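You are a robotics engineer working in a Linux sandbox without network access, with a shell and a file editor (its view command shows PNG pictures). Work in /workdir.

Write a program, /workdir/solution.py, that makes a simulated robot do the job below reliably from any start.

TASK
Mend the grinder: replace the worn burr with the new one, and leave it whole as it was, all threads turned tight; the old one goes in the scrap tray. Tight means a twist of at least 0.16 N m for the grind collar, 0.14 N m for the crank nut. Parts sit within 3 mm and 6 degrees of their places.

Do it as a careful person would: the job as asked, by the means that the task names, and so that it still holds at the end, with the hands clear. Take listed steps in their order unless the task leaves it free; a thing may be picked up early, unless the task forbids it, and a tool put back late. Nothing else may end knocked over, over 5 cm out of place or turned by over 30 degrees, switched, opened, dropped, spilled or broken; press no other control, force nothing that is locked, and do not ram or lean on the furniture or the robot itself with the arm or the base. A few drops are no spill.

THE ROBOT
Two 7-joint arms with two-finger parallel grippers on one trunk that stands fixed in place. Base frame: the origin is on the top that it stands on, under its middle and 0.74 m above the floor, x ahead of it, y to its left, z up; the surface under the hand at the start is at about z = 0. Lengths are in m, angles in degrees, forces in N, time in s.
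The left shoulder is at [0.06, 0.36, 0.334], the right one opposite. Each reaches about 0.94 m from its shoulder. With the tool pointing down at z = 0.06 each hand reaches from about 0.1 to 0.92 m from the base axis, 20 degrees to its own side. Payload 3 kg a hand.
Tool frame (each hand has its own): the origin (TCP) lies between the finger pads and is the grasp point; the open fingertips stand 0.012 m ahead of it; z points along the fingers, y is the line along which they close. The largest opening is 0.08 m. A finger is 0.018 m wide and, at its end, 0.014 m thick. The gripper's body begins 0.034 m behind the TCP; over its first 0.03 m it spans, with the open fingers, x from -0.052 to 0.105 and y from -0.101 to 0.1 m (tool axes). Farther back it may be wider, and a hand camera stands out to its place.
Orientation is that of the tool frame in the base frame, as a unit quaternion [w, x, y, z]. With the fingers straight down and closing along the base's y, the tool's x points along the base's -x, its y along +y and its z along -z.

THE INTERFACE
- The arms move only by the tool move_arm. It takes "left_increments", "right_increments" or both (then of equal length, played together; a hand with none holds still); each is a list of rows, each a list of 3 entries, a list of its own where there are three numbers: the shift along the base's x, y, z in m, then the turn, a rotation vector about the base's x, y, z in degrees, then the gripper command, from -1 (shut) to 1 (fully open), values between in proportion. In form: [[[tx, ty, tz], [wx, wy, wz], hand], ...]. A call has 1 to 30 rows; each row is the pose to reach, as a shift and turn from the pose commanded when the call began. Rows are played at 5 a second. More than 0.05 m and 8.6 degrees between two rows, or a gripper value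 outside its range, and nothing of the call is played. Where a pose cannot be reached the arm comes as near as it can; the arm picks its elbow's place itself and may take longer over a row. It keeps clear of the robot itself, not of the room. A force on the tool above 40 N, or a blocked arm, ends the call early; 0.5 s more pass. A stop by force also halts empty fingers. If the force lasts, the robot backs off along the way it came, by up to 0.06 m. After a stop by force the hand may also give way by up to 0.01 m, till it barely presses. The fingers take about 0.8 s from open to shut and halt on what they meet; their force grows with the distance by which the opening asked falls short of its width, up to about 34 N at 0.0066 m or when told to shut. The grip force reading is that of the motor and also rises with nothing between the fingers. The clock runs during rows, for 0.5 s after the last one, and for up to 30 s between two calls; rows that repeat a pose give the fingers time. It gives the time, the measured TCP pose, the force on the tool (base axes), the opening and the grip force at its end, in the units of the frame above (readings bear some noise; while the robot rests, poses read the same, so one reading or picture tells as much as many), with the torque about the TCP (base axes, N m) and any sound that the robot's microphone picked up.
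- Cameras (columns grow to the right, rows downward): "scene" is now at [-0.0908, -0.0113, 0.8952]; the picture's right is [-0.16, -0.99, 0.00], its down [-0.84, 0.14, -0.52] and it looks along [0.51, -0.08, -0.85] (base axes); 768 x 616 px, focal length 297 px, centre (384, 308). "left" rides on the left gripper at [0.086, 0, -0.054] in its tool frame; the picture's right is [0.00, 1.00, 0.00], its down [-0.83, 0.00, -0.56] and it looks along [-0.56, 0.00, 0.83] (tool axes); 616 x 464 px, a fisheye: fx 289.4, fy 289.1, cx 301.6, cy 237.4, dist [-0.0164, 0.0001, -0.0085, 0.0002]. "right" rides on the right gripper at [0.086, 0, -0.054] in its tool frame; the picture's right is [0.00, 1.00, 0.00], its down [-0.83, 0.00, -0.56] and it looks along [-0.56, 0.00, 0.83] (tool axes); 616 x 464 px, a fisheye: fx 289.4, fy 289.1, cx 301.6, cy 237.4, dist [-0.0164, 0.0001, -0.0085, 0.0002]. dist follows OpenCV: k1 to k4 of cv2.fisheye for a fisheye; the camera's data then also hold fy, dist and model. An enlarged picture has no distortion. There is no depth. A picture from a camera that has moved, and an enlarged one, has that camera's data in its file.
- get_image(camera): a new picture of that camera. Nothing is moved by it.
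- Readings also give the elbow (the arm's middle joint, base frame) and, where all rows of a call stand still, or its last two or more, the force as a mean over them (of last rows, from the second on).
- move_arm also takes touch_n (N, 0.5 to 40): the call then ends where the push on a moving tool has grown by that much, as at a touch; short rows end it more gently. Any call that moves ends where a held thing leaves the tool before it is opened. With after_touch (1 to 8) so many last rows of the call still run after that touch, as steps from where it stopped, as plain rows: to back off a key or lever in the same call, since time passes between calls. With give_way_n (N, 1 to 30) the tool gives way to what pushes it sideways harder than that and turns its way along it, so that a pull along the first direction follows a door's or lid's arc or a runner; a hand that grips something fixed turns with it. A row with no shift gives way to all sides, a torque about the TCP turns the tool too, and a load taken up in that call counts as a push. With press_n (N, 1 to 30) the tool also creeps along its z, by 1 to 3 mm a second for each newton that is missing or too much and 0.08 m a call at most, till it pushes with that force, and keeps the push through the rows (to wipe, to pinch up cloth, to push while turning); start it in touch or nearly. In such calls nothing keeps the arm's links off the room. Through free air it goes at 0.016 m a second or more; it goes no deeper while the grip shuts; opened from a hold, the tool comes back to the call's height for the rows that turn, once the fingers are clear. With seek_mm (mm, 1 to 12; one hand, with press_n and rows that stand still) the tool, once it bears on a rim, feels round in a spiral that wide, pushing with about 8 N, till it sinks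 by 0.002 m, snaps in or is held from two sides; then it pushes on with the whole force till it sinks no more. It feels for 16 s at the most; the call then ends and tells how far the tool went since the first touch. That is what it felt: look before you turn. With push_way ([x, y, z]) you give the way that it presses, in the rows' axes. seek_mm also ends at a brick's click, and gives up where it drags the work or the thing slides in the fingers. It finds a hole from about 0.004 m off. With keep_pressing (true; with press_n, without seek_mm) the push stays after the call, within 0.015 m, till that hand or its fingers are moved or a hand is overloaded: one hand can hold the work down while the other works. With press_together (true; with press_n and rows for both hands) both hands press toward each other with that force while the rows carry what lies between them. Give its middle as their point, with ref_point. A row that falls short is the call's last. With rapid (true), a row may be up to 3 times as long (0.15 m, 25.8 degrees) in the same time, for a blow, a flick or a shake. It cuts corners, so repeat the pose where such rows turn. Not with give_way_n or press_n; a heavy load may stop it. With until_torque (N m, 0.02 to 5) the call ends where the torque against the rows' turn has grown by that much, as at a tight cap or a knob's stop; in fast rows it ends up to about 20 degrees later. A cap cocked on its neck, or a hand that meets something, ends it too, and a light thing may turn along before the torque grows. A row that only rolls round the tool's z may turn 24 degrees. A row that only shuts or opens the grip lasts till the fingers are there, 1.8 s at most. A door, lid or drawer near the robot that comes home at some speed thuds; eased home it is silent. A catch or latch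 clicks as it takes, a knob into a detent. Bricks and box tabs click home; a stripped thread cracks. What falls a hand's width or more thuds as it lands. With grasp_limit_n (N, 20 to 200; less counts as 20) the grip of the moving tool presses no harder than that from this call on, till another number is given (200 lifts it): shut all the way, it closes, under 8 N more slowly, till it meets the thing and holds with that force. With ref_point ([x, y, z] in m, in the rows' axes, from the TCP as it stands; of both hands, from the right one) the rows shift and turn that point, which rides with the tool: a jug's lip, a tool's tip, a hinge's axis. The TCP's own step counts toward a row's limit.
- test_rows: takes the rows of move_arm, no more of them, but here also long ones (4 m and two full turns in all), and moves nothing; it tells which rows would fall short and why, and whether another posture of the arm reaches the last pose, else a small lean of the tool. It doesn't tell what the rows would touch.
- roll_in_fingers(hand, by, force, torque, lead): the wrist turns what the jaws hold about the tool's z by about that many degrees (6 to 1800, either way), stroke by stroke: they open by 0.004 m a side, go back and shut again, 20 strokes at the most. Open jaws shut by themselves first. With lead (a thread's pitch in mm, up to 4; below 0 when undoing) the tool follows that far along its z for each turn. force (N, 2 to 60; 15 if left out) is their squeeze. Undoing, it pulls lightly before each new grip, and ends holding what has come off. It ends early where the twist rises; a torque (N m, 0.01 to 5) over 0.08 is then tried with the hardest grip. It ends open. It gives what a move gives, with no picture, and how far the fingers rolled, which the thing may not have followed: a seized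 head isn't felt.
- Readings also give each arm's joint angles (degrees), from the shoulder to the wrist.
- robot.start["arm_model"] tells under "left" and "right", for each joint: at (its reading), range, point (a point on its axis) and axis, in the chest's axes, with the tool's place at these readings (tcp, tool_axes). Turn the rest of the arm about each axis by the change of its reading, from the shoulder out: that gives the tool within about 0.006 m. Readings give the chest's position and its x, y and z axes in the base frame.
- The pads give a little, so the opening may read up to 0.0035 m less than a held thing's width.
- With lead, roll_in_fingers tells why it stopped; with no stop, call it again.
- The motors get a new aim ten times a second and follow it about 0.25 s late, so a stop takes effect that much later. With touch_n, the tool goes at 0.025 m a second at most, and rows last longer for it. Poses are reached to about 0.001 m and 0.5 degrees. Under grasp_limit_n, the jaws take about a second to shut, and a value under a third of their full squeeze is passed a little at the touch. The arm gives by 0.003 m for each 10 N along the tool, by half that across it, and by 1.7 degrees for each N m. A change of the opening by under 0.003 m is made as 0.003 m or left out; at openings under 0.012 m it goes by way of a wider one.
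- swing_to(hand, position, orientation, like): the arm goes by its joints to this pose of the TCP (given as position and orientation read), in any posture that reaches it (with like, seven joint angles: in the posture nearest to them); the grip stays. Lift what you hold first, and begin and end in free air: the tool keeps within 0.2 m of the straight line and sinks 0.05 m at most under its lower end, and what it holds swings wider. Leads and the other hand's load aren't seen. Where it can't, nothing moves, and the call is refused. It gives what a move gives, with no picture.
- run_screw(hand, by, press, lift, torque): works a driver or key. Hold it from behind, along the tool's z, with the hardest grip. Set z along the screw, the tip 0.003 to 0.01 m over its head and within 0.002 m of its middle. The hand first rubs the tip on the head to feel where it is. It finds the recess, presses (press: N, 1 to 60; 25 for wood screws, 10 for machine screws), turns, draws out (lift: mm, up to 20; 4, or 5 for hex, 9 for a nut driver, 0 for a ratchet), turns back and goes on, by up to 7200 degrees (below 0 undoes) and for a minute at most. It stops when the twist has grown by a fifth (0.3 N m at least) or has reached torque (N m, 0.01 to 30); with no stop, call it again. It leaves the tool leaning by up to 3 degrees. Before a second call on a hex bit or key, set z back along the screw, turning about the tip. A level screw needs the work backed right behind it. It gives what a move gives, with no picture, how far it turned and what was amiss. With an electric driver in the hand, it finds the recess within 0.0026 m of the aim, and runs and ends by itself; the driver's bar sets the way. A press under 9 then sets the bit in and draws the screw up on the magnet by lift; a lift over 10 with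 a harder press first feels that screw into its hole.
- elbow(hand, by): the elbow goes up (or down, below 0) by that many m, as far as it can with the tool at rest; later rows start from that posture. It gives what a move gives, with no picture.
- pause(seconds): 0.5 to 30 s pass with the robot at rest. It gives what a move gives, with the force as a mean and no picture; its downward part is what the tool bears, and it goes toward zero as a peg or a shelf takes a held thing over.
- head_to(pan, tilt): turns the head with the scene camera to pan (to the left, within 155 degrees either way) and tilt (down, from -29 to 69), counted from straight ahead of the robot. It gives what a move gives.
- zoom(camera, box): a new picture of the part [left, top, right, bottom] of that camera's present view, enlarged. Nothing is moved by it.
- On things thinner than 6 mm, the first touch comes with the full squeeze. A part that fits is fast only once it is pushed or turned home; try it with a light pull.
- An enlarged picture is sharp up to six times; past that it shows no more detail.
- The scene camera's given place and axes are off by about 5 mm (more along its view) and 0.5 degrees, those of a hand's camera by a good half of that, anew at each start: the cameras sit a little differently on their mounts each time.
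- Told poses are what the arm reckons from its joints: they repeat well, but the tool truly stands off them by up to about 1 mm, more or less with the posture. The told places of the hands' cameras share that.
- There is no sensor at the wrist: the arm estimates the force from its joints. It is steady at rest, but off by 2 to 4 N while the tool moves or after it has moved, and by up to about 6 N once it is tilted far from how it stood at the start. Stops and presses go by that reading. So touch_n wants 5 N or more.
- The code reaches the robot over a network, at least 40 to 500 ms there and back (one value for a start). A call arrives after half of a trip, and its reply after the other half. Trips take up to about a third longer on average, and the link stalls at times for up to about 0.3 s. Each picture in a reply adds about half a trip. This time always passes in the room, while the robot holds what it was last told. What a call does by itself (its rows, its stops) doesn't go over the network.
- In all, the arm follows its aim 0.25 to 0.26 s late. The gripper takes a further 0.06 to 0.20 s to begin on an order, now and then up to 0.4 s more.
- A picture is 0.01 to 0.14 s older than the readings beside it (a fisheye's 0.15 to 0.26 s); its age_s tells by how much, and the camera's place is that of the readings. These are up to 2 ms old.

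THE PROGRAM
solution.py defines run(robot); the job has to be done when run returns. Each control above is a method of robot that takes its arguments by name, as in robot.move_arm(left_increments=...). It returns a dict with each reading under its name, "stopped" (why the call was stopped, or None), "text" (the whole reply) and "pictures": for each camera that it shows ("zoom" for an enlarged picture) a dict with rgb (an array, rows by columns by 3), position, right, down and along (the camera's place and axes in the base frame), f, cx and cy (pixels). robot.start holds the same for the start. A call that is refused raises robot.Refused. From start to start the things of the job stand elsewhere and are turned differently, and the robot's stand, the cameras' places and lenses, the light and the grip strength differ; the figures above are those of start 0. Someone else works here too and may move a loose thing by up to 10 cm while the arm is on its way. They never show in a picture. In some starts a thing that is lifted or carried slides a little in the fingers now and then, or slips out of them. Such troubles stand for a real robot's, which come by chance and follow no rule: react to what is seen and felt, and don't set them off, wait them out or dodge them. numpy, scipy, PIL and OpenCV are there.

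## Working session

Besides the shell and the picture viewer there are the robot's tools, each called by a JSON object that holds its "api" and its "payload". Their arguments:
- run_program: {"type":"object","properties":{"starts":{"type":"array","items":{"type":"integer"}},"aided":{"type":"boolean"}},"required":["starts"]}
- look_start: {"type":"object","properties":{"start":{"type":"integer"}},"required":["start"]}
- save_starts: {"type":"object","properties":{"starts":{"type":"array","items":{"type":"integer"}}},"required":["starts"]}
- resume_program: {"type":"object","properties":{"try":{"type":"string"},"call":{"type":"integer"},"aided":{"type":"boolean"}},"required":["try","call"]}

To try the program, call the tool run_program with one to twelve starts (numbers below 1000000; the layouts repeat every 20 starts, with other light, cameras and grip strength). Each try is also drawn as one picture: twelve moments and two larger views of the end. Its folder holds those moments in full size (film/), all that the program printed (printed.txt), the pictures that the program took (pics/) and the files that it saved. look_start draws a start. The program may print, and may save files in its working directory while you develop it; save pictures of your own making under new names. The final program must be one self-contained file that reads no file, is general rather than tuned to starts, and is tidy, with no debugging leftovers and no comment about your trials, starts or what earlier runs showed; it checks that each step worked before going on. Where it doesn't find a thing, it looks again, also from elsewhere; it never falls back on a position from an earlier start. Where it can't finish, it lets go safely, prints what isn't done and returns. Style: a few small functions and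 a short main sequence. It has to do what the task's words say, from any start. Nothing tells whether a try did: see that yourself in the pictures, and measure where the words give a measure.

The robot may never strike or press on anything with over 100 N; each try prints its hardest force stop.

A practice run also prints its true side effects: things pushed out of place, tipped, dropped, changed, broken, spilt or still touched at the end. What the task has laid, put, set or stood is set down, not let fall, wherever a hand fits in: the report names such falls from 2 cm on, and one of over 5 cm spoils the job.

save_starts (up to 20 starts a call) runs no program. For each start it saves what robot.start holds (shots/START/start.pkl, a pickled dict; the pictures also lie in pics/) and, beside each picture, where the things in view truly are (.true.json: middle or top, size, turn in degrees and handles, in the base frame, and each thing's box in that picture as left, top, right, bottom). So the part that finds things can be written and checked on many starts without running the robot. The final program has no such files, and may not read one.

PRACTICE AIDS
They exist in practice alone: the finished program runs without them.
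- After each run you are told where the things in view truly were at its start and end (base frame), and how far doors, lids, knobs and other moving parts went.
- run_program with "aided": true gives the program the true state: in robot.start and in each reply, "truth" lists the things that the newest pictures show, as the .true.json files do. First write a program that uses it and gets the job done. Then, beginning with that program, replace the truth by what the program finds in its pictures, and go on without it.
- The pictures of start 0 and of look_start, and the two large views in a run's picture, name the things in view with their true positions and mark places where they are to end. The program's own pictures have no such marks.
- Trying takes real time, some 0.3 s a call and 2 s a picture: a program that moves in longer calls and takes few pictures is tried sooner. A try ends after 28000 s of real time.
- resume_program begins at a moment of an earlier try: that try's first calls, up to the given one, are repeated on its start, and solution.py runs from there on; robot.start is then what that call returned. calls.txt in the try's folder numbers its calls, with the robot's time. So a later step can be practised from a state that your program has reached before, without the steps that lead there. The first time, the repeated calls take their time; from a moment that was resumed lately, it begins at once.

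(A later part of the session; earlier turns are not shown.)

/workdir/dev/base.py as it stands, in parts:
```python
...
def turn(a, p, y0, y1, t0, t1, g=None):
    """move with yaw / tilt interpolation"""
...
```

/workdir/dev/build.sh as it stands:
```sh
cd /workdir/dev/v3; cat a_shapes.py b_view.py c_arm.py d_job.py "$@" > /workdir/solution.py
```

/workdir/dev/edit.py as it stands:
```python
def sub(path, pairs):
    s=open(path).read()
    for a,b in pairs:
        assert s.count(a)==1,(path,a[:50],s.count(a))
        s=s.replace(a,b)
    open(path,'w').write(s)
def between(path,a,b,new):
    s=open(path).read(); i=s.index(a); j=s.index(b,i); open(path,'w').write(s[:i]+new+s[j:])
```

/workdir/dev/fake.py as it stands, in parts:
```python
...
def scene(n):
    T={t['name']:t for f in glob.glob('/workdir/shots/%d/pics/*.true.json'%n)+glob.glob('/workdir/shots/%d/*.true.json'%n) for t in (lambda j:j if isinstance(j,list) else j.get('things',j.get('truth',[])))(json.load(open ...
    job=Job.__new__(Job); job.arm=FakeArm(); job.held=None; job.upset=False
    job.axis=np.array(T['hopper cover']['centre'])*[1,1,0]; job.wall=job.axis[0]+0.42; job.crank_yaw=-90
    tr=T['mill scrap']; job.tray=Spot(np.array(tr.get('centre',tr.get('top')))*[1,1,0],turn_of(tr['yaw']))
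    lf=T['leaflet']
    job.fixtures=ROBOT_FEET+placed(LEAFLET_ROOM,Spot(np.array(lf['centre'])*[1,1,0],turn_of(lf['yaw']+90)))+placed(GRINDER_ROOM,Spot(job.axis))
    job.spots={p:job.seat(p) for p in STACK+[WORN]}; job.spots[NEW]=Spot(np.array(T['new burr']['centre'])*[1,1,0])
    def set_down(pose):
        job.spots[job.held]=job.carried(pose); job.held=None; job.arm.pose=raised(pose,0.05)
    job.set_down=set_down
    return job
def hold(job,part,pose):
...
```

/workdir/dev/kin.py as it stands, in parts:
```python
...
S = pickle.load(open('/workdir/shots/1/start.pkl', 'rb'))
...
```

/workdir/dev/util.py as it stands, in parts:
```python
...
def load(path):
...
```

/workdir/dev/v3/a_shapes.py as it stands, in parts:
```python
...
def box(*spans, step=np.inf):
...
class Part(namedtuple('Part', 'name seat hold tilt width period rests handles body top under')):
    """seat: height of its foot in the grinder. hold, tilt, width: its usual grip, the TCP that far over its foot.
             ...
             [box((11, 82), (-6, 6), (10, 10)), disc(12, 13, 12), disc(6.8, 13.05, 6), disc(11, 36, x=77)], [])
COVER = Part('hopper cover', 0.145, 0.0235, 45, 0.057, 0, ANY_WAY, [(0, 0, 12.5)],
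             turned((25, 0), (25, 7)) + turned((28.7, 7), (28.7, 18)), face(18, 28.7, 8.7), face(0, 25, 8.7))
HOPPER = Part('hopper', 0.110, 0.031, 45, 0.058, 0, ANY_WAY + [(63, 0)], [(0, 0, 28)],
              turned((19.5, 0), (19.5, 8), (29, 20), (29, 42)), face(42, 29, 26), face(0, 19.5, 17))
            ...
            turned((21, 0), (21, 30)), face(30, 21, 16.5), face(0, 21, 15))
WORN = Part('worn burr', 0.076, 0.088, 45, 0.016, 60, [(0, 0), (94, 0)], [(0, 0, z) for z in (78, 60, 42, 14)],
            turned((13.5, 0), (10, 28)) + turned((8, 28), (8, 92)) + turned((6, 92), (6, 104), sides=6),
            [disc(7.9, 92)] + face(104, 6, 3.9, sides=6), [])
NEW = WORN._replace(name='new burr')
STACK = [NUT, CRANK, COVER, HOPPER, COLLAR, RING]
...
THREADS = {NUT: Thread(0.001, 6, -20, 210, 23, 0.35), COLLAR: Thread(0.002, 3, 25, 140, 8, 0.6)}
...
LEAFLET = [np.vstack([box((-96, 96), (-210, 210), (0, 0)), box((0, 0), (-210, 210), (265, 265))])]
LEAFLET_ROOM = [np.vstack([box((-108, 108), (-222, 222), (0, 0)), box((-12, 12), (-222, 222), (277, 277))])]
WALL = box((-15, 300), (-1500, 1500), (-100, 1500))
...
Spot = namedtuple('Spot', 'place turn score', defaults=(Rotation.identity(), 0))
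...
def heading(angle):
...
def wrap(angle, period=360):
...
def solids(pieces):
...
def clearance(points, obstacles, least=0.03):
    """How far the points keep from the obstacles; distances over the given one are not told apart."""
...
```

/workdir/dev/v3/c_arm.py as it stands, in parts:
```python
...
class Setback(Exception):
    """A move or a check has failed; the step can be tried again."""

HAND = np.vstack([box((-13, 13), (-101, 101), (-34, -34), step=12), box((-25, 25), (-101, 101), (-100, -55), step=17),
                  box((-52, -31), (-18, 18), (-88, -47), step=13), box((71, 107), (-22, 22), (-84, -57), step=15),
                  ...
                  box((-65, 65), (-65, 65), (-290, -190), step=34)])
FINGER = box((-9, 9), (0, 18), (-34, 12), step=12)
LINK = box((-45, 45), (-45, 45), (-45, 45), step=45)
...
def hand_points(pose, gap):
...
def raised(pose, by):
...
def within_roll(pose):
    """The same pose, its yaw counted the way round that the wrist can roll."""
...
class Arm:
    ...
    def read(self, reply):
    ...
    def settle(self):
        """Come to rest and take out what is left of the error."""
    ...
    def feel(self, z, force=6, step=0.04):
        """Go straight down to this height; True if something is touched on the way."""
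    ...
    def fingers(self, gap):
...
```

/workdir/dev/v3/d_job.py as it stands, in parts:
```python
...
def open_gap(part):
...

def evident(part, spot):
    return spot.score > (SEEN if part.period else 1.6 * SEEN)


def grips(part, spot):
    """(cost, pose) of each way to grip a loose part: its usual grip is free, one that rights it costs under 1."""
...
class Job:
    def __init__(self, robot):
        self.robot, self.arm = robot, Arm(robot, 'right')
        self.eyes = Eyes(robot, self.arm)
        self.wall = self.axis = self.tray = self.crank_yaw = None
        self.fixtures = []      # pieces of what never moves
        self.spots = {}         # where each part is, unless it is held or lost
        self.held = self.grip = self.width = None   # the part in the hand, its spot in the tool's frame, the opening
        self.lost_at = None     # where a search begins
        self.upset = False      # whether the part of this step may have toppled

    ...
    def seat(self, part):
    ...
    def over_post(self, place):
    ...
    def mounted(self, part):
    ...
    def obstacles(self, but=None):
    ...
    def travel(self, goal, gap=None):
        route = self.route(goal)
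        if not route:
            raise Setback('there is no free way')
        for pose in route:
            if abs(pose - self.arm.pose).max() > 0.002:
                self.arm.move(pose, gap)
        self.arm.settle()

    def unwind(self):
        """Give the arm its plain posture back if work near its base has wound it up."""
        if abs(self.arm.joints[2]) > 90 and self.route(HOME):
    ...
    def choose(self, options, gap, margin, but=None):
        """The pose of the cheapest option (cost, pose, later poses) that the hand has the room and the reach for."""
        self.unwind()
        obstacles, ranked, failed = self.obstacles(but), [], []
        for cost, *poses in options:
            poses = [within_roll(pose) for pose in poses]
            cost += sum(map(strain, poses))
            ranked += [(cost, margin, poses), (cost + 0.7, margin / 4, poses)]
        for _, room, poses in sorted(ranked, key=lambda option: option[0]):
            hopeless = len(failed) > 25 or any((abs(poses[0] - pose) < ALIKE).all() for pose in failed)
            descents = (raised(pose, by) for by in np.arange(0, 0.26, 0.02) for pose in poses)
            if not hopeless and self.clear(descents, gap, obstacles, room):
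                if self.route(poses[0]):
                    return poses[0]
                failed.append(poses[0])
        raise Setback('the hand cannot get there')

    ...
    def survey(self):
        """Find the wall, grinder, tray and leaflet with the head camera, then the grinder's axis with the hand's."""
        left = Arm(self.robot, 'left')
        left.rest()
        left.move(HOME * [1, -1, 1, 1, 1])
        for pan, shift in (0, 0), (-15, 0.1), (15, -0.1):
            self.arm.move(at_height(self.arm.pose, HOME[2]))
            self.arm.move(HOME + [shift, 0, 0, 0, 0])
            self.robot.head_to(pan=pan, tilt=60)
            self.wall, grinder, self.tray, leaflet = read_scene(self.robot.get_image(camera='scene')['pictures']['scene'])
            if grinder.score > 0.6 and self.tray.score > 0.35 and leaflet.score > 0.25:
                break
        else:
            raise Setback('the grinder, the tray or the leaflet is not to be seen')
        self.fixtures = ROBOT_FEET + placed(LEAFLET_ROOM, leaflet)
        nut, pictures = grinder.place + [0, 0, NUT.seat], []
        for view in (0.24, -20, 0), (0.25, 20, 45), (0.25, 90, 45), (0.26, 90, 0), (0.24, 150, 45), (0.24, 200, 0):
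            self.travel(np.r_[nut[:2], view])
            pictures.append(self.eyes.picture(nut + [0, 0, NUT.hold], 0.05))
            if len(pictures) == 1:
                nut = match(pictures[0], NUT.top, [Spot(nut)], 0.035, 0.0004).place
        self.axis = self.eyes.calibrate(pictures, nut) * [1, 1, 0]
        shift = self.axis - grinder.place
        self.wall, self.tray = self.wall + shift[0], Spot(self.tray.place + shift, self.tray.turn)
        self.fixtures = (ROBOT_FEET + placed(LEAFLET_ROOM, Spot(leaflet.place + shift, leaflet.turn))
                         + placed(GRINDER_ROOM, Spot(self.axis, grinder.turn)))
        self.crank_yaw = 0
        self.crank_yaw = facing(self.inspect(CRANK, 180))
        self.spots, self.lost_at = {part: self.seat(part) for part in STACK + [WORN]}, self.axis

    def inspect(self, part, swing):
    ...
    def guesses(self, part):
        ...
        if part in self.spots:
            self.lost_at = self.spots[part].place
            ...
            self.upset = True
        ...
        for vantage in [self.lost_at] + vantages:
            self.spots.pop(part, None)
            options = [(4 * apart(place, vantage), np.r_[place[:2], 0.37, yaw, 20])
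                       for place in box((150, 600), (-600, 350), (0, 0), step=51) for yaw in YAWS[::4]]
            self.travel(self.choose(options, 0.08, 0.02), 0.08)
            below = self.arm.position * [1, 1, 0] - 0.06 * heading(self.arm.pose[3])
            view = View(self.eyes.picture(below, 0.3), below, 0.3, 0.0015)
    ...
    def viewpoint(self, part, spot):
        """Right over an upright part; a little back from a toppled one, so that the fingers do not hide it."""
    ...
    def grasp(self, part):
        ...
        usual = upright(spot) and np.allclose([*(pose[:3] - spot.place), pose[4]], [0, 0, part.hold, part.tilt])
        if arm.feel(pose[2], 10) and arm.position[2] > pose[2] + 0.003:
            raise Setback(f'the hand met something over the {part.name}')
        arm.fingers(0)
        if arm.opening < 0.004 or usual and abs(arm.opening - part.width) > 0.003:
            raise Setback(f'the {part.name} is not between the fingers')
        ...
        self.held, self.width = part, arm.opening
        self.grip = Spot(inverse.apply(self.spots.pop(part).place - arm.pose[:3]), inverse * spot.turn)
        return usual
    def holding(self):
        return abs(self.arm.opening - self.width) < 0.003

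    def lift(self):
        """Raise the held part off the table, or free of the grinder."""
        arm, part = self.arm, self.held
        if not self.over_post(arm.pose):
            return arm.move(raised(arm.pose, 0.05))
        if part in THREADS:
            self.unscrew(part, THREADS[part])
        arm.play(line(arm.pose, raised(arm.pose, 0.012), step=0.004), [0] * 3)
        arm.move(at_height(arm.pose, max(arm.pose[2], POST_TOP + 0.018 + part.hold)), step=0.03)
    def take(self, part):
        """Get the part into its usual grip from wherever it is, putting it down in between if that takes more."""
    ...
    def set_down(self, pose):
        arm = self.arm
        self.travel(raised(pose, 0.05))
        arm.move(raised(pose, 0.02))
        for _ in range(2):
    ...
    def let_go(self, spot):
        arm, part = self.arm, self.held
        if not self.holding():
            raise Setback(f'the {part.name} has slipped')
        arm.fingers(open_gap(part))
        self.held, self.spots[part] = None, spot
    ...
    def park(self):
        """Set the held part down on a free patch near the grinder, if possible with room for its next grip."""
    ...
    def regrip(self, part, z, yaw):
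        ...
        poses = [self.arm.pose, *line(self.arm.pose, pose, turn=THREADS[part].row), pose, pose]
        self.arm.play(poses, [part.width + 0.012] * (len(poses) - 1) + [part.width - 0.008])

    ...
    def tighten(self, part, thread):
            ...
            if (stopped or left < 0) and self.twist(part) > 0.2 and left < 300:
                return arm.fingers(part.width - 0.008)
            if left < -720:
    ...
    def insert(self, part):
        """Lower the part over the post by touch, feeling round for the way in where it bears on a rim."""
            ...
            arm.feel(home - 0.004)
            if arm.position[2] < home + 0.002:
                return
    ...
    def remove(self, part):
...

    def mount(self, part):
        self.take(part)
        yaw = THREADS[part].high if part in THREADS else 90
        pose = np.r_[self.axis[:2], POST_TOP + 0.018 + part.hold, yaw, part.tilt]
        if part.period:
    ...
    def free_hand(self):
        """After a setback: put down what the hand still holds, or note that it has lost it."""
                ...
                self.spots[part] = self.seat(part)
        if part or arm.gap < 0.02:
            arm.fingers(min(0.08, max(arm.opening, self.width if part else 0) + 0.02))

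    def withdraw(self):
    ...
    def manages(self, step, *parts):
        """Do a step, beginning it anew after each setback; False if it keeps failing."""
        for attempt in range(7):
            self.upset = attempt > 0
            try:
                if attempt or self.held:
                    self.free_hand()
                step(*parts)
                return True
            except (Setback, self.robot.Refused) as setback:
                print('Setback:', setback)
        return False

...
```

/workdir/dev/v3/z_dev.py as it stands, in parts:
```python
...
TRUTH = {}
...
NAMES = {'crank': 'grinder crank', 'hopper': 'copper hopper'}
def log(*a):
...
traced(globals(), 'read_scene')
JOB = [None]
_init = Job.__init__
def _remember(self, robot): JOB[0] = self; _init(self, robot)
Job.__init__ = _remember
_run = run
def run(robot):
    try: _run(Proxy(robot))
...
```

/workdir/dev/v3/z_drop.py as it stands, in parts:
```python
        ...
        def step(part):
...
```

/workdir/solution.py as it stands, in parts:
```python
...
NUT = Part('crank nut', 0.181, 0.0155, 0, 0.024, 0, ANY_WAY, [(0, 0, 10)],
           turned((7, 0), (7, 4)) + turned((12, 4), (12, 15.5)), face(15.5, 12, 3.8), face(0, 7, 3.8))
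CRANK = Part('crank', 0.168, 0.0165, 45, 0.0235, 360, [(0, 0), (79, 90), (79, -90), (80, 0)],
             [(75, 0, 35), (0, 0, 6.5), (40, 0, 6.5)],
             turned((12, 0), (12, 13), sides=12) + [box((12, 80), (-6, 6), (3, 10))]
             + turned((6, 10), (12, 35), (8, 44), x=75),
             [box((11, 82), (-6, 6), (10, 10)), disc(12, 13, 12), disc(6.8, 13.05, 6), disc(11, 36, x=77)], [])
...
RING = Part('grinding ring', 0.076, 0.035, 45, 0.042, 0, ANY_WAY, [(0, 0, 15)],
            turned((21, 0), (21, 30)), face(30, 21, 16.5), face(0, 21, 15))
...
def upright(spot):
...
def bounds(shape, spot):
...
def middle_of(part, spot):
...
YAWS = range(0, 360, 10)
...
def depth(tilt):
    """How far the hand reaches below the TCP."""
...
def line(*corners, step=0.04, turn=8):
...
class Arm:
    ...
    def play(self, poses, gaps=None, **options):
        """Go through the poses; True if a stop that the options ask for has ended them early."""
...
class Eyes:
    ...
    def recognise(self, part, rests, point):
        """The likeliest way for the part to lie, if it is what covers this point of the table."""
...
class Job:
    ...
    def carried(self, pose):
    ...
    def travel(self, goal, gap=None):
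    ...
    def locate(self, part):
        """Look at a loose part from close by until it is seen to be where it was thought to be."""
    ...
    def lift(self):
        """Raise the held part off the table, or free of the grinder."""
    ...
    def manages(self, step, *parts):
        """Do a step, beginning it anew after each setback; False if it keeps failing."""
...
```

View /workdir/dev/out.png

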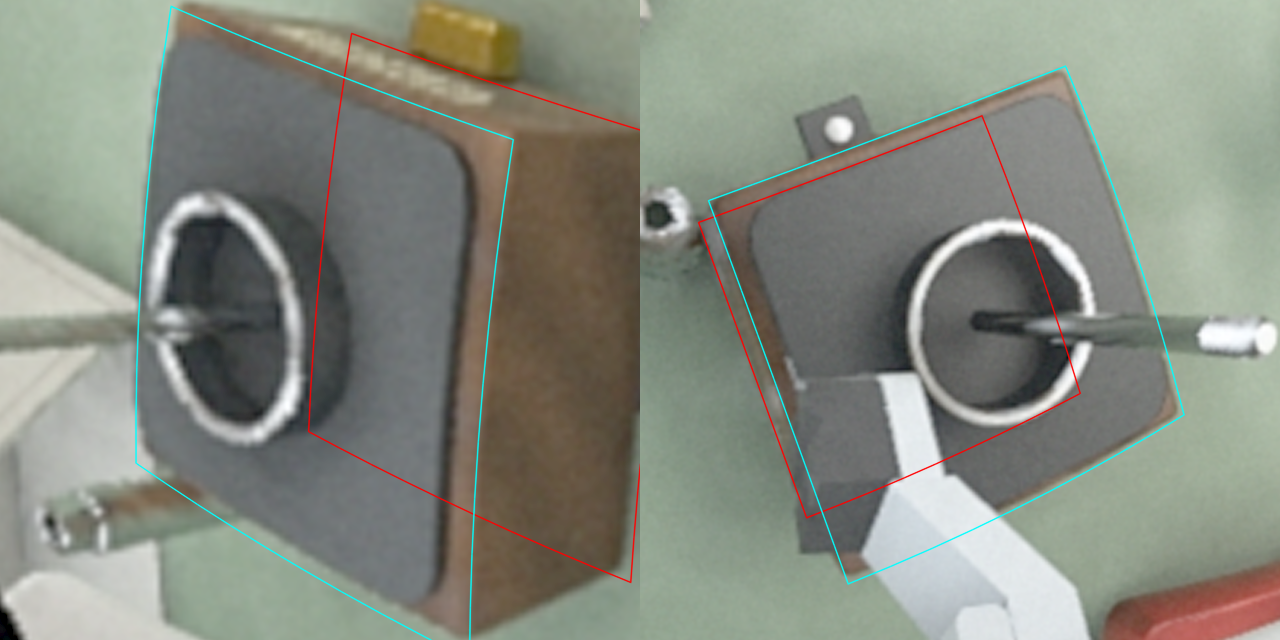

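```bash
cd /workdir/dev && cat > t26.py <<'E'
from lib import *
run='/workdir/runs/025_start68'
print(sorted(os.listdir(run+'/film')))
p=load(sorted(glob.glob(run+'/pics/*scene.png'))[-1])
import re
L=[l for l in open(run+'/log.txt') if 'END' in l or 'withdraw' in l]; print(L)
for f in sorted(glob.glob(run+'/film/*')): print(f,cv2.imread(f).shape if f.endswith('png') else '')
E
python t26.py; grep -n "50[0-9]\.[0-9] \|" ../runs/025_start68/calls.txt | sed -n '276,281p' | cut -c1-200
```

```text
['00_0s.png', '01_23s.png', '02_50s.png', '03_72s.png', '04_101s.png', '05_133s.png', '06_180s.png', '07_224s.png', '08_278s.png', '09_357s.png', '10_468s.png', '11_550s.png']
[' 548.2 c399 >> withdraw \n', " 550.2 c400 END {'name': 'mill scrap', 'top': [0.543, 0.21, 0.004], 'size': [0.144, 0.114], 'yaw': -90.0} Spot([543.3 210.4   0. ] ypr[88.  0.  0.] 0.52)\n"]
/workdir/runs/025_start68/film/00_0s.png (400, 640, 3)
/workdir/runs/025_start68/film/01_23s.png (400, 640, 3)
/workdir/runs/025_start68/film/02_50s.png (400, 640, 3)
/workdir/runs/025_start68/film/03_72s.png (400, 640, 3)
/workdir/runs/025_start68/film/04_101s.png (400, 640, 3)
/workdir/runs/025_start68/film/05_133s.png (400, 640, 3)
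/workdir/runs/025_start68/film/06_180s.png (400, 640, 3)
/workdir/runs/025_start68/film/07_224s.png (400, 640, 3)
/workdir/runs/025_start68/film/08_278s.png (400, 640, 3)
/workdir/runs/025_start68/film/09_357s.png (400, 640, 3)
/workdir/runs/025_start68/film/10_468s.png (400, 640, 3)
/workdir/runs/025_start68/film/11_550s.png (400, 640, 3)
276:276 448.5 s move_arm
277:277 449.5 s pause
278:278 450.5 s move_arm
279:279 452.0 s move_arm
280:280 454.5 s pause
281:281 454.6 s test_rows
```

```bash
cd /workdir/dev && python -c "
import cv2
im=cv2.imread('/workdir/runs/025_start68/film/10_468s.png')
cv2.imwrite('out.png',cv2.resize(im[90:290,200:440],None,fx=4,fy=4,interpolation=cv2.INTER_CUBIC))" && echo ok
```

```text
ok
```

View /workdir/dev/out.png

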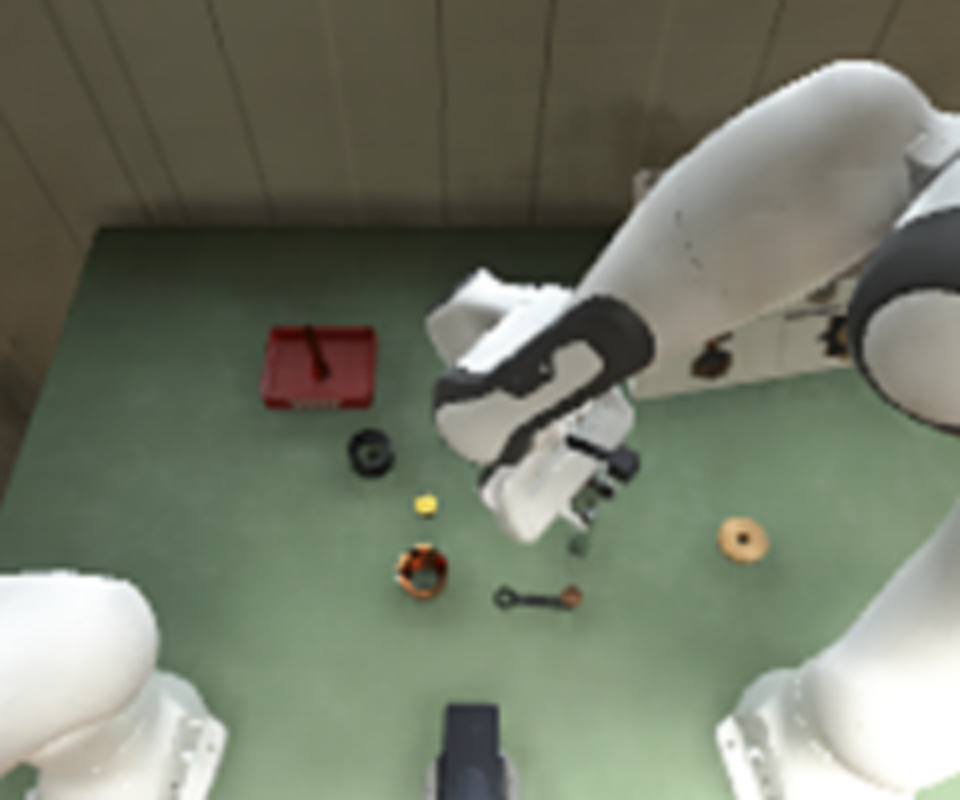

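```bash
cd /workdir && grep -v "pic " runs/025_start52/log.txt | grep -B8 -A14 "!! grasp grind" | cut -c1-230
```

```text
 589.5 c330      move {'touch_n': 6} stopped in row 4 (right hand): the force on the tool changed by as much as  [] [ 0.4201 -0.0499  0.1106] [ 1.7  0.7 -0.7] Tz -0.14 gap 0.0405
 592.8 c332 >> mount grind collar
 592.8 c332 >> locate grind collar
 592.8 c333    choose 0.078 0.012 -> [0.3105, -0.3568, 0.079, 20.0, 45.0] [0.0s] 
 600.3 c340    find grind collar Spot([ 310.5 -356.8    0. ] ypr[-139.3    0.   110.4] 0.00) 0.02 15 -> Spot([ 310.2 -357.5    0. ] ypr[-139.3    0.   110.4] 0.64) [0.1s] TRUE [[0.311, -0.357, 0.017], -115.0, 0, [0.0, 0.034]]
 600.3 c340 >> grasp grind collar
 600.3 c341    choose 0.078 0.012 -> [0.3102, -0.3575, 0.03, 30.0, 45.0] [0.1s] 
 608.3 c346      move {'touch_n': 10}  [] [ 0.3105 -0.3571  0.0292] [3.1 0.4 0.1] Tz 0.03 gap 0.0774
 610.1 c347 !! grasp grind collar the grind collar is not between the fingers [ 0.3105 -0.3571  0.0293] [30. 45.]
 610.1 c347 !! mount grind collar the grind collar is not between the fingers [ 0.3105 -0.3571  0.0293] [30. 45.]
 610.1 c347 >> free_hand 
 614.1 c349 >> mount grind collar
 614.1 c349 >> locate grind collar
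 614.1 c350    choose 0.078 0.012 -> [0.3102, -0.3575, 0.079, 20.0, 45.0] [0.0s] 
 620.2 c357    recognise grind collar [0.3102, -0.3575, 0.0] -> Spot([ 329.2 -339.1   28.7] ypr[123.7  90.  110. ] 0.22) [0.4s] TRUE [[0.23, -0.388, 0.017], -115.0, 0, [0.0, 0.034]]
 620.2 c359    find grind collar Spot([ 329.2 -339.1   28.7] ypr[123.7  90.  110. ] 0.22) 0.02 15 -> Spot([ 329.2 -338.7   28.7] ypr[116.6  90.  110.5] 0.17) [0.7s] TRUE [[0.23, -0.388, 0.017], -115.0, 0, [0.0, 0.034]]
 620.2 c360    choose 0.08 0.02 -> [0.3, -0.35, 0.37, 40.0, 20.0] [0.2s] 
 630.5 c366    strays [[230.0, -393.0], [-40.0, -257.0]]
 630.5 c368    recognise grind collar [0.2297, -0.3925, 0.0] -> Spot([ 230.5 -390.4    0. ] ypr[0. 0. 0.] 0.76) [0.3s] TRUE [[0.23, -0.388, 0.017], -115.0, 0, [0.0, 0.034]]
 630.5 c370    recognise grind collar [-0.0399, -0.257, 0.0] -> Spot([   2.6 -235.4   28.7] ypr[-116.6   90.  -116. ] 0.32) [0.4s] TRUE [[0.23, -0.388, 0.017], -115.0, 0, [0.0, 0.034]]
 630.5 c371    choose 0.078 0.012 -> [0.2699, -0.3973, 0.114, -10.0, 45.0] [0.0s] 
 640.7 c378    recognise grind collar [0.2305, -0.3904, 0.0] -> Spot([ 229.6 -389.1    0. ] ypr[0. 0. 0.] 0.77) [0.4s] TRUE [[0.23, -0.388, 0.017], -115.0, 0, [0.0, 0.034]]
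 640.7 c380    find grind collar Spot([ 229.6 -389.1    0. ] ypr[0. 0. 0.] 0.77) 0.02 15 -> Spot([ 229.6 -389.1    0. ] ypr[0. 0. 0.] 0.70) [0.1s] TRUE [[0.23, -0.388, 0.017], -115.0, 0, [0.0, 0.034]]
```

```bash
cd /workdir
python - <<'E'
import sys; sys.path.insert(0,'dev')
from edit import *
sub('dev/v3/a_shapes.py',[("COVER = Part('hopper cover', 0.145, 0.0235, 45,","COVER = Part('hopper cover', 0.145, 0.0205, 0,"),
("for z in (78, 60, 42, 14)]","for z in (78, 90, 60, 42, 14)]")])
between('dev/v3/c_arm.py',"HAND = np.vstack","FINGER = ",'''HAND = np.vstack([box((-13, 13), (-101, 101), (-34, -34), step=12), box((-25, 25), (-101, 101), (-70, -55), step=15),
                  box((-32, 32), (-104, 104), (-160, -85), step=18), box((-52, -31), (-18, 18), (-88, -47), step=13),
                  box((71, 107), (-22, 22), (-84, -57), step=15), box((89, 89), (-22, 22), (-45, -45), step=12),
                  box((-50, 50), (-50, 50), (-170, -100), step=18), box((-65, 65), (-65, 65), (-290, -190), step=34)])
''')
sub('dev/v3/d_job.py',[
('''def evident(part, spot):''','''def shut_gap(part):
    """Narrow enough for the hardest grip, yet too wide to catch the post or the burr if the part is gone."""
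    return part.width - 0.009


def evident(part, spot):'''),
('''        self.arm.settle()

    def unwind''','''        self.arm.settle()
        self.check_hold()

    def unwind'''),
('''        self.spots, self.lost_at = {part: self.seat(part) for part in STACK + [WORN]}, self.axis
''','''        self.spots = {part: self.seat(part) for part in STACK + [WORN]}
        self.lost_at = self.axis - [0.02, 0, 0]
'''),
('''        self.spots.pop(part, None)
        raise Setback(f'the {part.name} is not to be found')
''','''        self.spots.pop(part, None)
        if self.over_post(self.lost_at):
            self.spots[part] = self.seat(part)
        raise Setback(f'the {part.name} is not to be found on the table')
'''),
('''        arm.fingers(0)
        if arm.opening''','''        self.lost_at = self.spots.pop(part).place
        arm.fingers(shut_gap(part) if usual else 0)
        if arm.opening'''),
("inverse.apply(self.spots.pop(part).place - arm.pose[:3])","inverse.apply(spot.place - arm.pose[:3])"),
('''        return abs(self.arm.opening - self.width) < 0.003

''','''        return abs(self.arm.opening - self.width) < 0.003

    def check_hold(self):
        if self.held and not self.holding():
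            raise Setback(f'the {self.held.name} has slipped')

'''),
("step=0.004), [0] * 3)","step=0.004), [shut_gap(part)] * 3)"),
('''        if not self.holding():
            raise Setback(f'the {part.name} has slipped')
        arm.fingers(open_gap(part))''','''        self.check_hold()
        arm.fingers(open_gap(part))'''),
("(len(poses) - 1) + [part.width - 0.008])","(len(poses) - 1) + [shut_gap(part)])"),
("return arm.fingers(part.width - 0.008)","return arm.fingers(shut_gap(part))"),
('''        arm = self.arm
        home = part.seat + part.hold + (0.006 if part in THREADS else 0.001 if part is HOPPER else 0)
''','''        arm, home = self.arm, part.seat + part.hold
        slack = 0.008 if part in THREADS else 0.003 if part is HOPPER else 0.005
'''),
("if arm.position[2] < home + 0.002:","if arm.position[2] < home + slack:"),
('''    def mount(self, part):
        self.take(part)''','''    def mount(self, part):
        if self.mounted(part):
            self.remove(part)
        self.take(part)'''),
('''        if part or arm.gap < 0.02:
            arm.fingers(min(0.08, max(arm.opening, self.width if part else 0) + 0.02))
''','''        arm.fingers(min(0.08, arm.opening + 0.02))
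'''),
('''        for attempt in range(7):
            self.upset = attempt > 0
            try:
                if attempt or self.held:
                    self.free_hand()
                step(*parts)
                return True
            except (Setback, self.robot.Refused) as setback:
                print('Setback:', setback)
''','''        for _ in range(8):
            try:
                if self.upset:
                    self.free_hand()
                step(*parts)
                self.upset = False
                return True
            except (Setback, self.robot.Refused) as setback:
                print('Setback:', setback)
                self.upset = True
'''),
])
E
cd dev && cat t19.py
```

```text
from fake import *
from multiprocessing import Pool
def work(n):
    rng=np.random.default_rng(n); job=scene(n); out=[]
    for part in STACK+[WORN]:
        src=job.spots[part]
        hold(job,part,np.r_[src.place+[0,0,part.hold],90,part.tilt]); job.held=None
        for trial in range(2):
            keep=dict(job.spots); O=job.obstacles()
            while True:
                xy=job.axis+abs(rng.normal(0.1,0.1))*heading(rng.uniform(0,360))
                s=resting(part,xy,rng.uniform(0,360),part.rests[rng.integers(1,len(part.rests))])
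                pts=np.vstack(placed(part.body,s)); pts=np.vstack([pts,(pts+pts.mean(0))/2]); pts[:,2]=np.maximum(pts[:,2],0.002)
                if clearance(pts,O)>-0.001: break
            job.spots[part]=s; job.arm.pose=np.r_[0.38,-0.05,0.37,60,20]; seq=''; t0=time.time(); job.arm.tests=0
            try:
                for i in range(6):
                    G=list(grips(part,job.spots[part])); job.arm.pose=job.viewpoint(part,job.spots[part])
                    pose=job.choose(G,open_gap(part),0.012,but=part)
                    c=min(c for c,g in G if np.allclose(within_roll(g),pose)); seq+='U' if c==0 else 'G' if c<1 else 'r'
                    if c==0: break
                    hold(job,part,pose); seq+='.'; job.park(); job.spots[part]=settle(part,job.spots[part])
            except Setback:
                seq+='X'; pickle.dump(dict(n=n,part=part.name,spots={p.name:tuple(s) for p,s in job.spots.items()},pose=job.arm.pose,held=bool(job.held),grip=tuple(job.grip),first=tuple(s)),open('/workdir/dev/cases/%d_%s_%d.pkl'%(n,part.name[-5:].strip().replace(' ',''),trial),'wb'))
            out.append((n,part.name,round(lean_of(s)),np.round((xy-job.axis)[:2]*1000),np.round(xy[:2]*1000),seq,round(time.time()-t0,1),job.arm.tests))
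            job.spots=keep; job.held=None
        job.spots[part]=src; hold(job,part,np.r_[src.place+[0,0,part.hold],90,part.tilt])
        if part is not WORN: job.park()
    return out
if __name__=='__main__':
    import collections
    N=sorted(int(os.path.basename(d)) for d in glob.glob('/workdir/shots/*'))[:20]
    with Pool(2) as pool: R=sum(pool.map(work,N[:int(sys.argv[1])],1),[])
    pickle.dump(R,open('t19.pkl','wb'))
    for name in [p.name for p in STACK+[WORN]]:
        print(name,dict(collections.Counter(r[5] for r in R if r[1]==name)))
    print('time',np.percentile([r[6] for r in R],[50,90,100]),'tests',np.percentile([r[7] for r in R],[50,90,100]))
    for r in R:
        if not r[5].endswith('U'): print(*r)
```

```bash
cd /workdir && python - <<'E'
import sys; sys.path.insert(0,'dev')
from edit import *
sub('dev/v3/d_job.py',[("step=0.004), [shut_gap(part)] * 3)","step=0.004))")])
E
cd dev && cat > t27.py <<'E'
from fake import *
N=sorted(int(os.path.basename(d)) for d in glob.glob('/workdir/shots/*'))[:20]
rng=np.random.default_rng(0)
for n in N:
  out=[]
  for trial in range(4):
    job=scene(n); job.spots={NEW:job.spots[NEW]}
    if trial:
        O=job.obstacles(NEW)
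        while True:
            p=job.spots[NEW].place+rng.uniform(0.03,0.1)*heading(rng.uniform(0,360))
            if clearance((p+[0,0,0.01])[None],O)>0.016: break
        job.spots[NEW]=Spot(p)
    job.arm.pose=np.r_[0.38,-0.05,0.37,60,20]; part=NEW; seq=''; at=np.round((job.spots[NEW].place-job.axis)[:2]*1000)
    try:
        for i in range(4):
            G=list(grips(part,job.spots[part])); job.arm.pose=v=job.viewpoint(part,job.spots[part])
            pose=job.choose(G,open_gap(part),0.012,but=part)
            c=min(c for c,g in G if np.allclose(within_roll(g),pose)); seq+=('U' if c==0 else 'G' if c<1 else 'r')+'(%d,%d,%d)'%(pose[2]*1000,pose[3],pose[4])
            if c==0: break
            hold(job,part,pose); job.park(); job.spots[part]=settle(part,job.spots[part])
    except Setback: seq+='X'+str(at)
    out.append(seq)
  print(n,out)
E
time python t27.py
```

```text
0 ['U(88,0,45)', 'U(88,150,45)', 'U(88,0,45)', 'U(88,30,45)']
1 ['U(88,39,45)', 'U(88,20,45)', 'U(88,40,45)', 'U(88,50,45)']
2 ['U(88,-50,45)', 'U(88,199,45)', 'U(88,10,45)', 'U(88,-70,45)']
3 ['U(88,-70,45)', 'U(88,20,45)', 'U(88,0,45)', 'U(88,140,45)']
4 ['U(88,59,45)', 'U(88,50,45)', 'U(88,30,45)', 'U(88,60,45)']
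5 ['U(88,-50,45)', 'U(88,70,45)', 'U(88,60,45)', 'U(88,0,45)']
6 ['U(88,60,45)', 'U(88,70,45)', 'U(88,50,45)', 'U(88,99,45)']
7 ['U(88,90,45)', 'U(88,80,45)', 'U(88,70,45)', 'U(88,190,45)']
8 ['U(88,100,45)', 'U(88,80,45)', 'U(88,160,45)', 'U(88,170,45)']
9 ['U(88,60,45)', 'U(88,50,45)', 'U(88,50,45)', 'U(88,160,45)']
10 ['U(88,30,45)', 'r(93,195,20)U(88,90,45)', 'r(82,0,0)U(88,120,45)', 'U(88,70,45)']
11 ['U(88,40,45)', 'U(88,60,45)', 'U(88,59,45)', 'U(88,70,45)']
12 ['U(88,80,45)', 'U(88,110,45)', 'U(88,80,45)', 'U(88,240,45)']
13 ['U(88,-70,45)', 'U(88,-50,45)', 'r(82,30,0)U(88,79,45)', 'U(88,-70,45)']
14 ['U(88,20,45)', 'U(88,70,45)', 'U(88,70,45)', 'U(88,90,45)']
15 ['U(88,80,45)', 'U(88,70,45)', 'U(88,70,45)', 'U(88,50,45)']
16 ['X[ 69. -52.]', 'U(88,30,45)', 'r(82,-30,0)U(88,70,45)', 'U(88,70,45)']
17 ['U(88,80,45)', 'U(88,90,45)', 'U(88,70,45)', 'U(88,69,45)']
18 ['U(88,-40,45)', 'U(88,-40,45)', 'U(88,-29,45)', 'U(88,-29,45)']
19 ['U(88,70,45)', 'U(88,90,45)', 'U(88,100,45)', 'U(88,60,45)']
real	0m25.961s
user	0m25.980s
sys	0m0.084s
```

```bash
cd /workdir/dev && cat > t24.py <<'E'
from fake import *
job=scene(16); job.spots={NEW:job.spots[NEW]}; s=job.spots[NEW]
job.arm.pose=np.r_[0.38,-0.05,0.37,60,20]
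try: print('view',job.viewpoint(NEW,s))
except Setback: print('no view')
F=job.fixtures
names={'leaflet':F[3:4],'box':F[4:7],'post':F[7:]}
R=[]
for c,pose in grips(NEW,s):
    d={n:[round(1000*min(clearance(f(raised(pose,b)),solids(p)) for b in np.arange(0,.26,.02))) for f in (lambda q:hand_points(q,0.036),forearm_points)] for n,p in names.items()}
    R.append((min(min(v) for v in d.values()),round(c,2),np.round(pose[2:]*[1000,1,1]),d))
for r in sorted(R,key=lambda r:-r[0])[:14]: print(*r)
E
python t24.py
```

```text
view [ 0.35 -0.01  0.18 70.   45.  ]
5 2.13 [ 94. 270.   0.] {'leaflet': [7, 30], 'box': [5, 30], 'post': [7, 30]}
5 2.13 [ 94. 285.   0.] {'leaflet': [9, 30], 'box': [5, 30], 'post': [6, 30]}
1 2.25 [92. 45. 55.] {'leaflet': [2, 30], 'box': [1, 30], 'post': [19, 30]}
1 2.25 [92. 60. 55.] {'leaflet': [26, 30], 'box': [1, 30], 'post': [2, 30]}
0 2.13 [ 94. 300.   0.] {'leaflet': [6, 30], 'box': [5, 30], 'post': [0, 30]}
-2 2.03 [ 82. 165.   0.] {'leaflet': [-2, 30], 'box': [8, 30], 'post': [18, 30]}
-2 2.03 [ 82. 345.   0.] {'leaflet': [-2, 30], 'box': [8, 30], 'post': [-1, 30]}
-2 2.13 [ 94. 165.   0.] {'leaflet': [-2, 30], 'box': [8, 30], 'post': [18, 30]}
-2 2.13 [ 94. 345.   0.] {'leaflet': [-2, 30], 'box': [8, 30], 'post': [-1, 30]}
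-4 0 [88. 50. 45.] {'leaflet': [3, 26], 'box': [-4, 30], 'post': [8, 30]}
-4 2.03 [ 82. 300.   0.] {'leaflet': [6, 30], 'box': [-4, 30], 'post': [0, 30]}
-4 2.2 [93. 45. 40.] {'leaflet': [-4, 30], 'box': [1, 30], 'post': [15, 30]}
-5 2.03 [ 82. 150.  20.] {'leaflet': [-1, 30], 'box': [6, 30], 'post': [-5, 30]}
-5 2.13 [94. 75.  0.] {'leaflet': [-2, 30], 'box': [5, 30], 'post': [-5, 30]}
```

```bash
cd /workdir/dev && cat > t28.py <<'E'
from fake import *
import re
rows=[]
for f in sorted(glob.glob('/workdir/runs/02[2345]_*/log.txt')):
    n=int(f.split('start')[1].split('/')[0])%20; t=open(f).read()
    m=re.search(r'read_scene.*',t).group(0); S=re.findall(r'Spot\(\[(.*?)\] ypr\[(.*?)\] ([\d.]+)',m)
    P_=[np.array(s[0].split(),float) for s in S]; yaw=float(S[2][1].split()[0])
    ax=np.array(re.search(r'calibrate .*-> \[(.*?)\]',t).group(1).split(','),float)*1000
    T={t['name']:t for f in glob.glob('/workdir/shots/%d/pics/*.true.json'%n) for t in (lambda j:j if isinstance(j,list) else j.get('things',j.get('truth',[])))(json.load(open(f)))}
    e=(P_[2]+ax-P_[0]-np.array(T['leaflet']['centre'])*1000)[:2]
    rows.append([n,*e,wrap(yaw-T['leaflet']['yaw']-90,180),float(S[2][2])])
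R=np.array(rows); print(R[np.argsort(R[:,0])].round(1).tolist()); print(R.mean(0),R.std(0)); print(T['leaflet'])
E
python t28.py
```

```text
[[0.0, 7.2, 0.8, 1.0, 0.4], [0.0, 3.5, -0.8, 1.0, 0.4], [1.0, 10.0, 0.7, 0.0, 0.5], [1.0, 3.7, 3.6, 0.0, 0.4], [2.0, 8.7, 4.0, 2.0, 0.4], [2.0, 3.8, -0.1, 0.0, 0.4], [3.0, 5.9, -3.8, 1.0, 0.4], [3.0, 1.3, -5.3, 1.0, 0.3], [4.0, 4.9, 2.8, 0.0, 0.5], [4.0, 7.1, 1.4, 0.0, 0.5], [5.0, 1.7, 3.2, 0.0, 0.3], [5.0, 2.7, -5.4, 0.0, 0.3], [6.0, 6.4, 2.8, 1.0, 0.5], [6.0, 7.1, 3.5, 1.0, 0.5], [7.0, 5.4, -0.8, 0.0, 0.4], [7.0, 5.9, -2.0, 0.0, 0.4], [8.0, 4.1, 2.0, -1.0, 0.3], [8.0, 3.9, -1.4, -1.0, 0.3], [9.0, 5.7, -3.1, 0.0, 0.4], [9.0, 11.0, -1.5, 0.0, 0.4], [10.0, 4.4, -2.1, 0.0, 0.4], [10.0, 6.0, -1.3, 0.0, 0.4], [11.0, 1.7, 3.0, 0.0, 0.4], [11.0, 5.1, -3.8, 0.0, 0.4], [12.0, 5.5, -1.0, 1.0, 0.4], [12.0, 3.1, 3.1, -1.0, 0.4], [12.0, 5.2, 2.2, -1.0, 0.4], [13.0, 7.5, -2.8, 0.0, 0.4], [14.0, 6.8, 0.6, 1.0, 0.4], [15.0, 4.9, -1.5, 0.0, 0.3], [16.0, 6.3, -0.3, 1.0, 0.4], [16.0, 6.3, -0.4, 1.0, 0.4], [17.0, -2.0, -5.9, -1.0, 0.3], [18.0, 3.4, 0.4, 0.0, 0.4], [19.0, 5.6, 0.7, 1.0, 0.3], [19.0, 6.5, -0.2, 1.0, 0.3]]
[ 8.75  5.17 -0.24  0.25  0.4 ] [5.59 2.43 2.66 0.72 0.05]
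{'name': 'leaflet', 'centre': [0.6, -0.373, 0.133], 'size': [0.42, 0.193, 0.265], 'yaw': -99.0, 'tilt': 0, 'foot_top_z': [0.0, 0.265], 'box': [-14, 69, 125, 264]}
```

```bash
cd /workdir && python - <<'E'
import sys; sys.path.insert(0,'dev')
from edit import *
sub('dev/v3/a_shapes.py',[("LEAFLET_ROOM = [np.vstack([box((-108, 108), (-222, 222), (0, 0)), box((-12, 12), (-222, 222), (277, 277))])]",
"LEAFLET_ROOM = [np.vstack([box((-106, 104), (-217, 217), (0, 0)), box((-10, 8), (-217, 217), (274, 274))])]")])
sub('dev/v3/d_job.py',[
("ranked += [(cost, margin, poses), (cost + 0.7, margin / 4, poses)]","ranked += [(cost, margin, poses), (cost + 0.6, margin / 3, poses), (cost + 2.5, 0, poses)]"),
("self.obstacles(but), [], []","self.obstacles(but), [], list(self.barred)"),
('''        self.upset = False      # whether''','''        self.barred = []        # poses at which the hand has met something in this step
        self.upset = False      # whether'''),
('''        if arm.feel(pose[2], 10) and arm.position[2] > pose[2] + 0.003:
            raise Setback(f'the hand met something over the {part.name}')
''','''        self.barred.append(pose)
        if arm.feel(pose[2], 10) and arm.position[2] > pose[2] + 0.003:
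            raise Setback(f'the hand met something over the {part.name}')
        self.barred.pop()
'''),
("self.upset = False\n                return True","self.upset, self.barred = False, []\n                return True"),
])
sub('dev/fake.py',[("job.upset=False","job.upset=False; job.barred=[]")])
E
cd dev; python t27.py | grep -v "^[0-9]* \['U([-0-9,]*)', 'U([-0-9,]*)', 'U([-0-9,]*)', 'U([-0-9,]*)'\]"; time python t19.py 6
```

```text
10 ['U(88,30,45)', 'U(88,70,45)', 'r(94,180,0)U(88,110,45)', 'U(88,70,45)']
13 ['U(88,-70,45)', 'U(88,-50,45)', 'r(82,30,0)U(88,79,45)', 'U(88,-70,45)']
16 ['r(82,165,0)U(88,70,45)', 'U(88,30,45)', 'r(82,-30,0)U(88,70,45)', 'U(88,70,45)']
crank nut {'r.G.U': 6, 'G.G.U': 5, 'X': 1}
crank {'r.G.U': 9, 'G.U': 3}
hopper cover {'r.G.U': 5, 'G.G.U': 4, 'r.G.G.U': 3}
hopper {'X': 1, 'r.G.U': 4, 'r.U': 2, 'G.U': 2, 'r.G.G.U': 1, 'G.G.U': 2}
grind collar {'G.G.U': 4, 'r.G.U': 6, 'G.U': 1, 'r.G.G.U': 1}
grinding ring {'r.G.U': 6, 'G.G.U': 4, 'r.G.G.U': 1, 'r.r.r.r.r.r.': 1}
worn burr {'r.G.U': 7, 'G.U': 4, 'r.U': 1}
time [ 5.8   9.48 17.2 ] tests [  8.  16. 201.]
0 hopper 63 [-176. -172.] [ 194. -272.] X 3.3 201
3 grinding ring 90 [-205.  290.] [115. 190.] r.r.r.r.r.r. 17.2 106
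5 crank nut 180 [  67. -100.] [ 437. -200.] X 0.7 1
real	5m11.367s
user	9m34.893s
sys	0m0.329s
```

```bash
cd /workdir && grep -n "barred\|shut_gap\|check_hold" dev/v3/d_job.py | head -30
```

```text
24:def shut_gap(part):
62:        self.barred = []        # poses at which the hand has met something in this step
117:        self.check_hold()
129:        obstacles, ranked, failed = self.obstacles(but), [], list(self.barred)
265:        self.barred.append(pose)
268:        self.barred.pop()
270:        arm.fingers(shut_gap(part) if usual else 0)
281:    def check_hold(self):
330:        self.check_hold()
357:        self.arm.play(poses, [part.width + 0.012] * (len(poses) - 1) + [shut_gap(part)])
390:                return arm.fingers(shut_gap(part))
503:                self.upset, self.barred = False, []
```

```bash
cd /workdir && cat > dev/v3/z_flip.py <<'E'


# ================================================================ dev only: turn parts over to get pictures and practise the righting
def flip(job, part):
    global grips
    job.upset = True
    job.locate(part)
    spot = job.spots[part]; up = spot.turn.apply([0, 0, 1]); real = grips
    opts = [(0, p) for c, p in real(part, spot) if p[4] == 55 and (upright(spot) or up @ heading(p[3]) < -0.95 * np.hypot(*up[:2]))]
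    grips = lambda *a: opts
    try: job.grasp(part)
    finally: grips = real
    job.lift()
    z = max(-bounds(part.body, job.carried(np.array([0, 0, 0, 0, -35])))[0][2], depth(-35))
    job.landing = lambda: (z, -35)
    try: job.park()
    finally: del job.landing

def views(job, part):
    place = middle_of(part, job.spots[part]) * [1, 1, 0]; top = np.vstack(part.body)[:, 2].max()
    for back, by, tilt in (0, 0.045, 45), (0.04, 0.08, 45), (0.04, 0.15, 20), (0.0, 0.05, 10):
        with suppress(Setback):
            job.travel(job.choose([(0, np.r_[(place + back * heading(y))[:2], top + by, y, tilt]) for y in YAWS], open_gap(part), 0.012), open_gap(part))
            job.eyes.recognise(part, part.rests, place)

def _run(robot):
    job = Job(robot)
    job.manages(job.survey); job.manages(job.locate, NEW)
    for part in STACK:
        job.manages(job.remove, part)
        if part is CRANK: continue
        name = NAMES.get(part.name, part.name); tilts = []
        try:
            if part in (NUT, RING): views(job, part)
            flip(job, part); flip(job, part); views(job, part)
            tilts.append(TRUTH[name]['tilt'])
        except Setback as e: log('FLIP failed', e)
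        job.upset = True
        ok = job.manages(lambda: (job.take(part), job.park()))
        job.manages(job.locate, part)
        tilts.append(TRUTH[name]['tilt'])
        log('RESULT', part.name, ok, tilts)
        print(part.name[-6:], int(ok), tilts, end='; ')
E
cat > dev/v3/z_drop.py <<'E'


# ================================================================ dev only: open the fingers in mid-carry to practise the recovery
RNG = np.random.default_rng()
FUMBLE = dict(left=None, count=0)
_grasp, _move = Job.grasp, Arm.move
def grasp(self, part):
    FUMBLE['left'] = RNG.uniform(0.03, 0.3) if RNG.random() < 0.3 and FUMBLE['count'] < 5 else None
    return _grasp(self, part)
def move(self, pose, gap=None, step=0.04):
    job = JOB[0]
    if job.held and FUMBLE['left'] is not None:
        far = np.linalg.norm((pose - self.pose)[:3])
        if far > FUMBLE['left']:
            poses = line(self.pose, pose, step=step)
            n = max(0, int(len(poses) * FUMBLE['left'] / far) - 1)
            FUMBLE['left'], shut = None, self.gap; FUMBLE['count'] += 1
            some = (poses + [pose] * 3)[:n + 3]
            log('FUMBLE', job.held.name, some[n + 1])
            print('[%s]' % job.held.name[-6:], end=' ')
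            self.play(some, [shut] * n + [min(0.08, self.opening + 0.02)] * 3)
            self.fingers(min(0.08, job.width + 0.02)); self.fingers(shut)
            raise Setback('fumbled')
        FUMBLE['left'] -= far
    return _move(self, pose, gap, step)
Job.grasp, Arm.move = grasp, move
E
python - <<'E'
import sys; sys.path.insert(0,'dev')
from edit import *
sub('dev/v3/z_dev.py',[("JOB = [None]\n","""JOB = [None]
_print = print
def print(*a, **k):
    if a and a[0] == 'Setback:': return _print('<%s>' % str(a[1])[-34:], end=' ')
    return _print(*(str(x)[:60] if 'file' not in k and str(x).startswith('Not done') else x for x in a), **k)
""")])
E
sh dev/build.sh z_dev.py z_flip.py && python -c "
import ast;ast.parse(open('solution.py').read())" && echo built
```

```text
built
```

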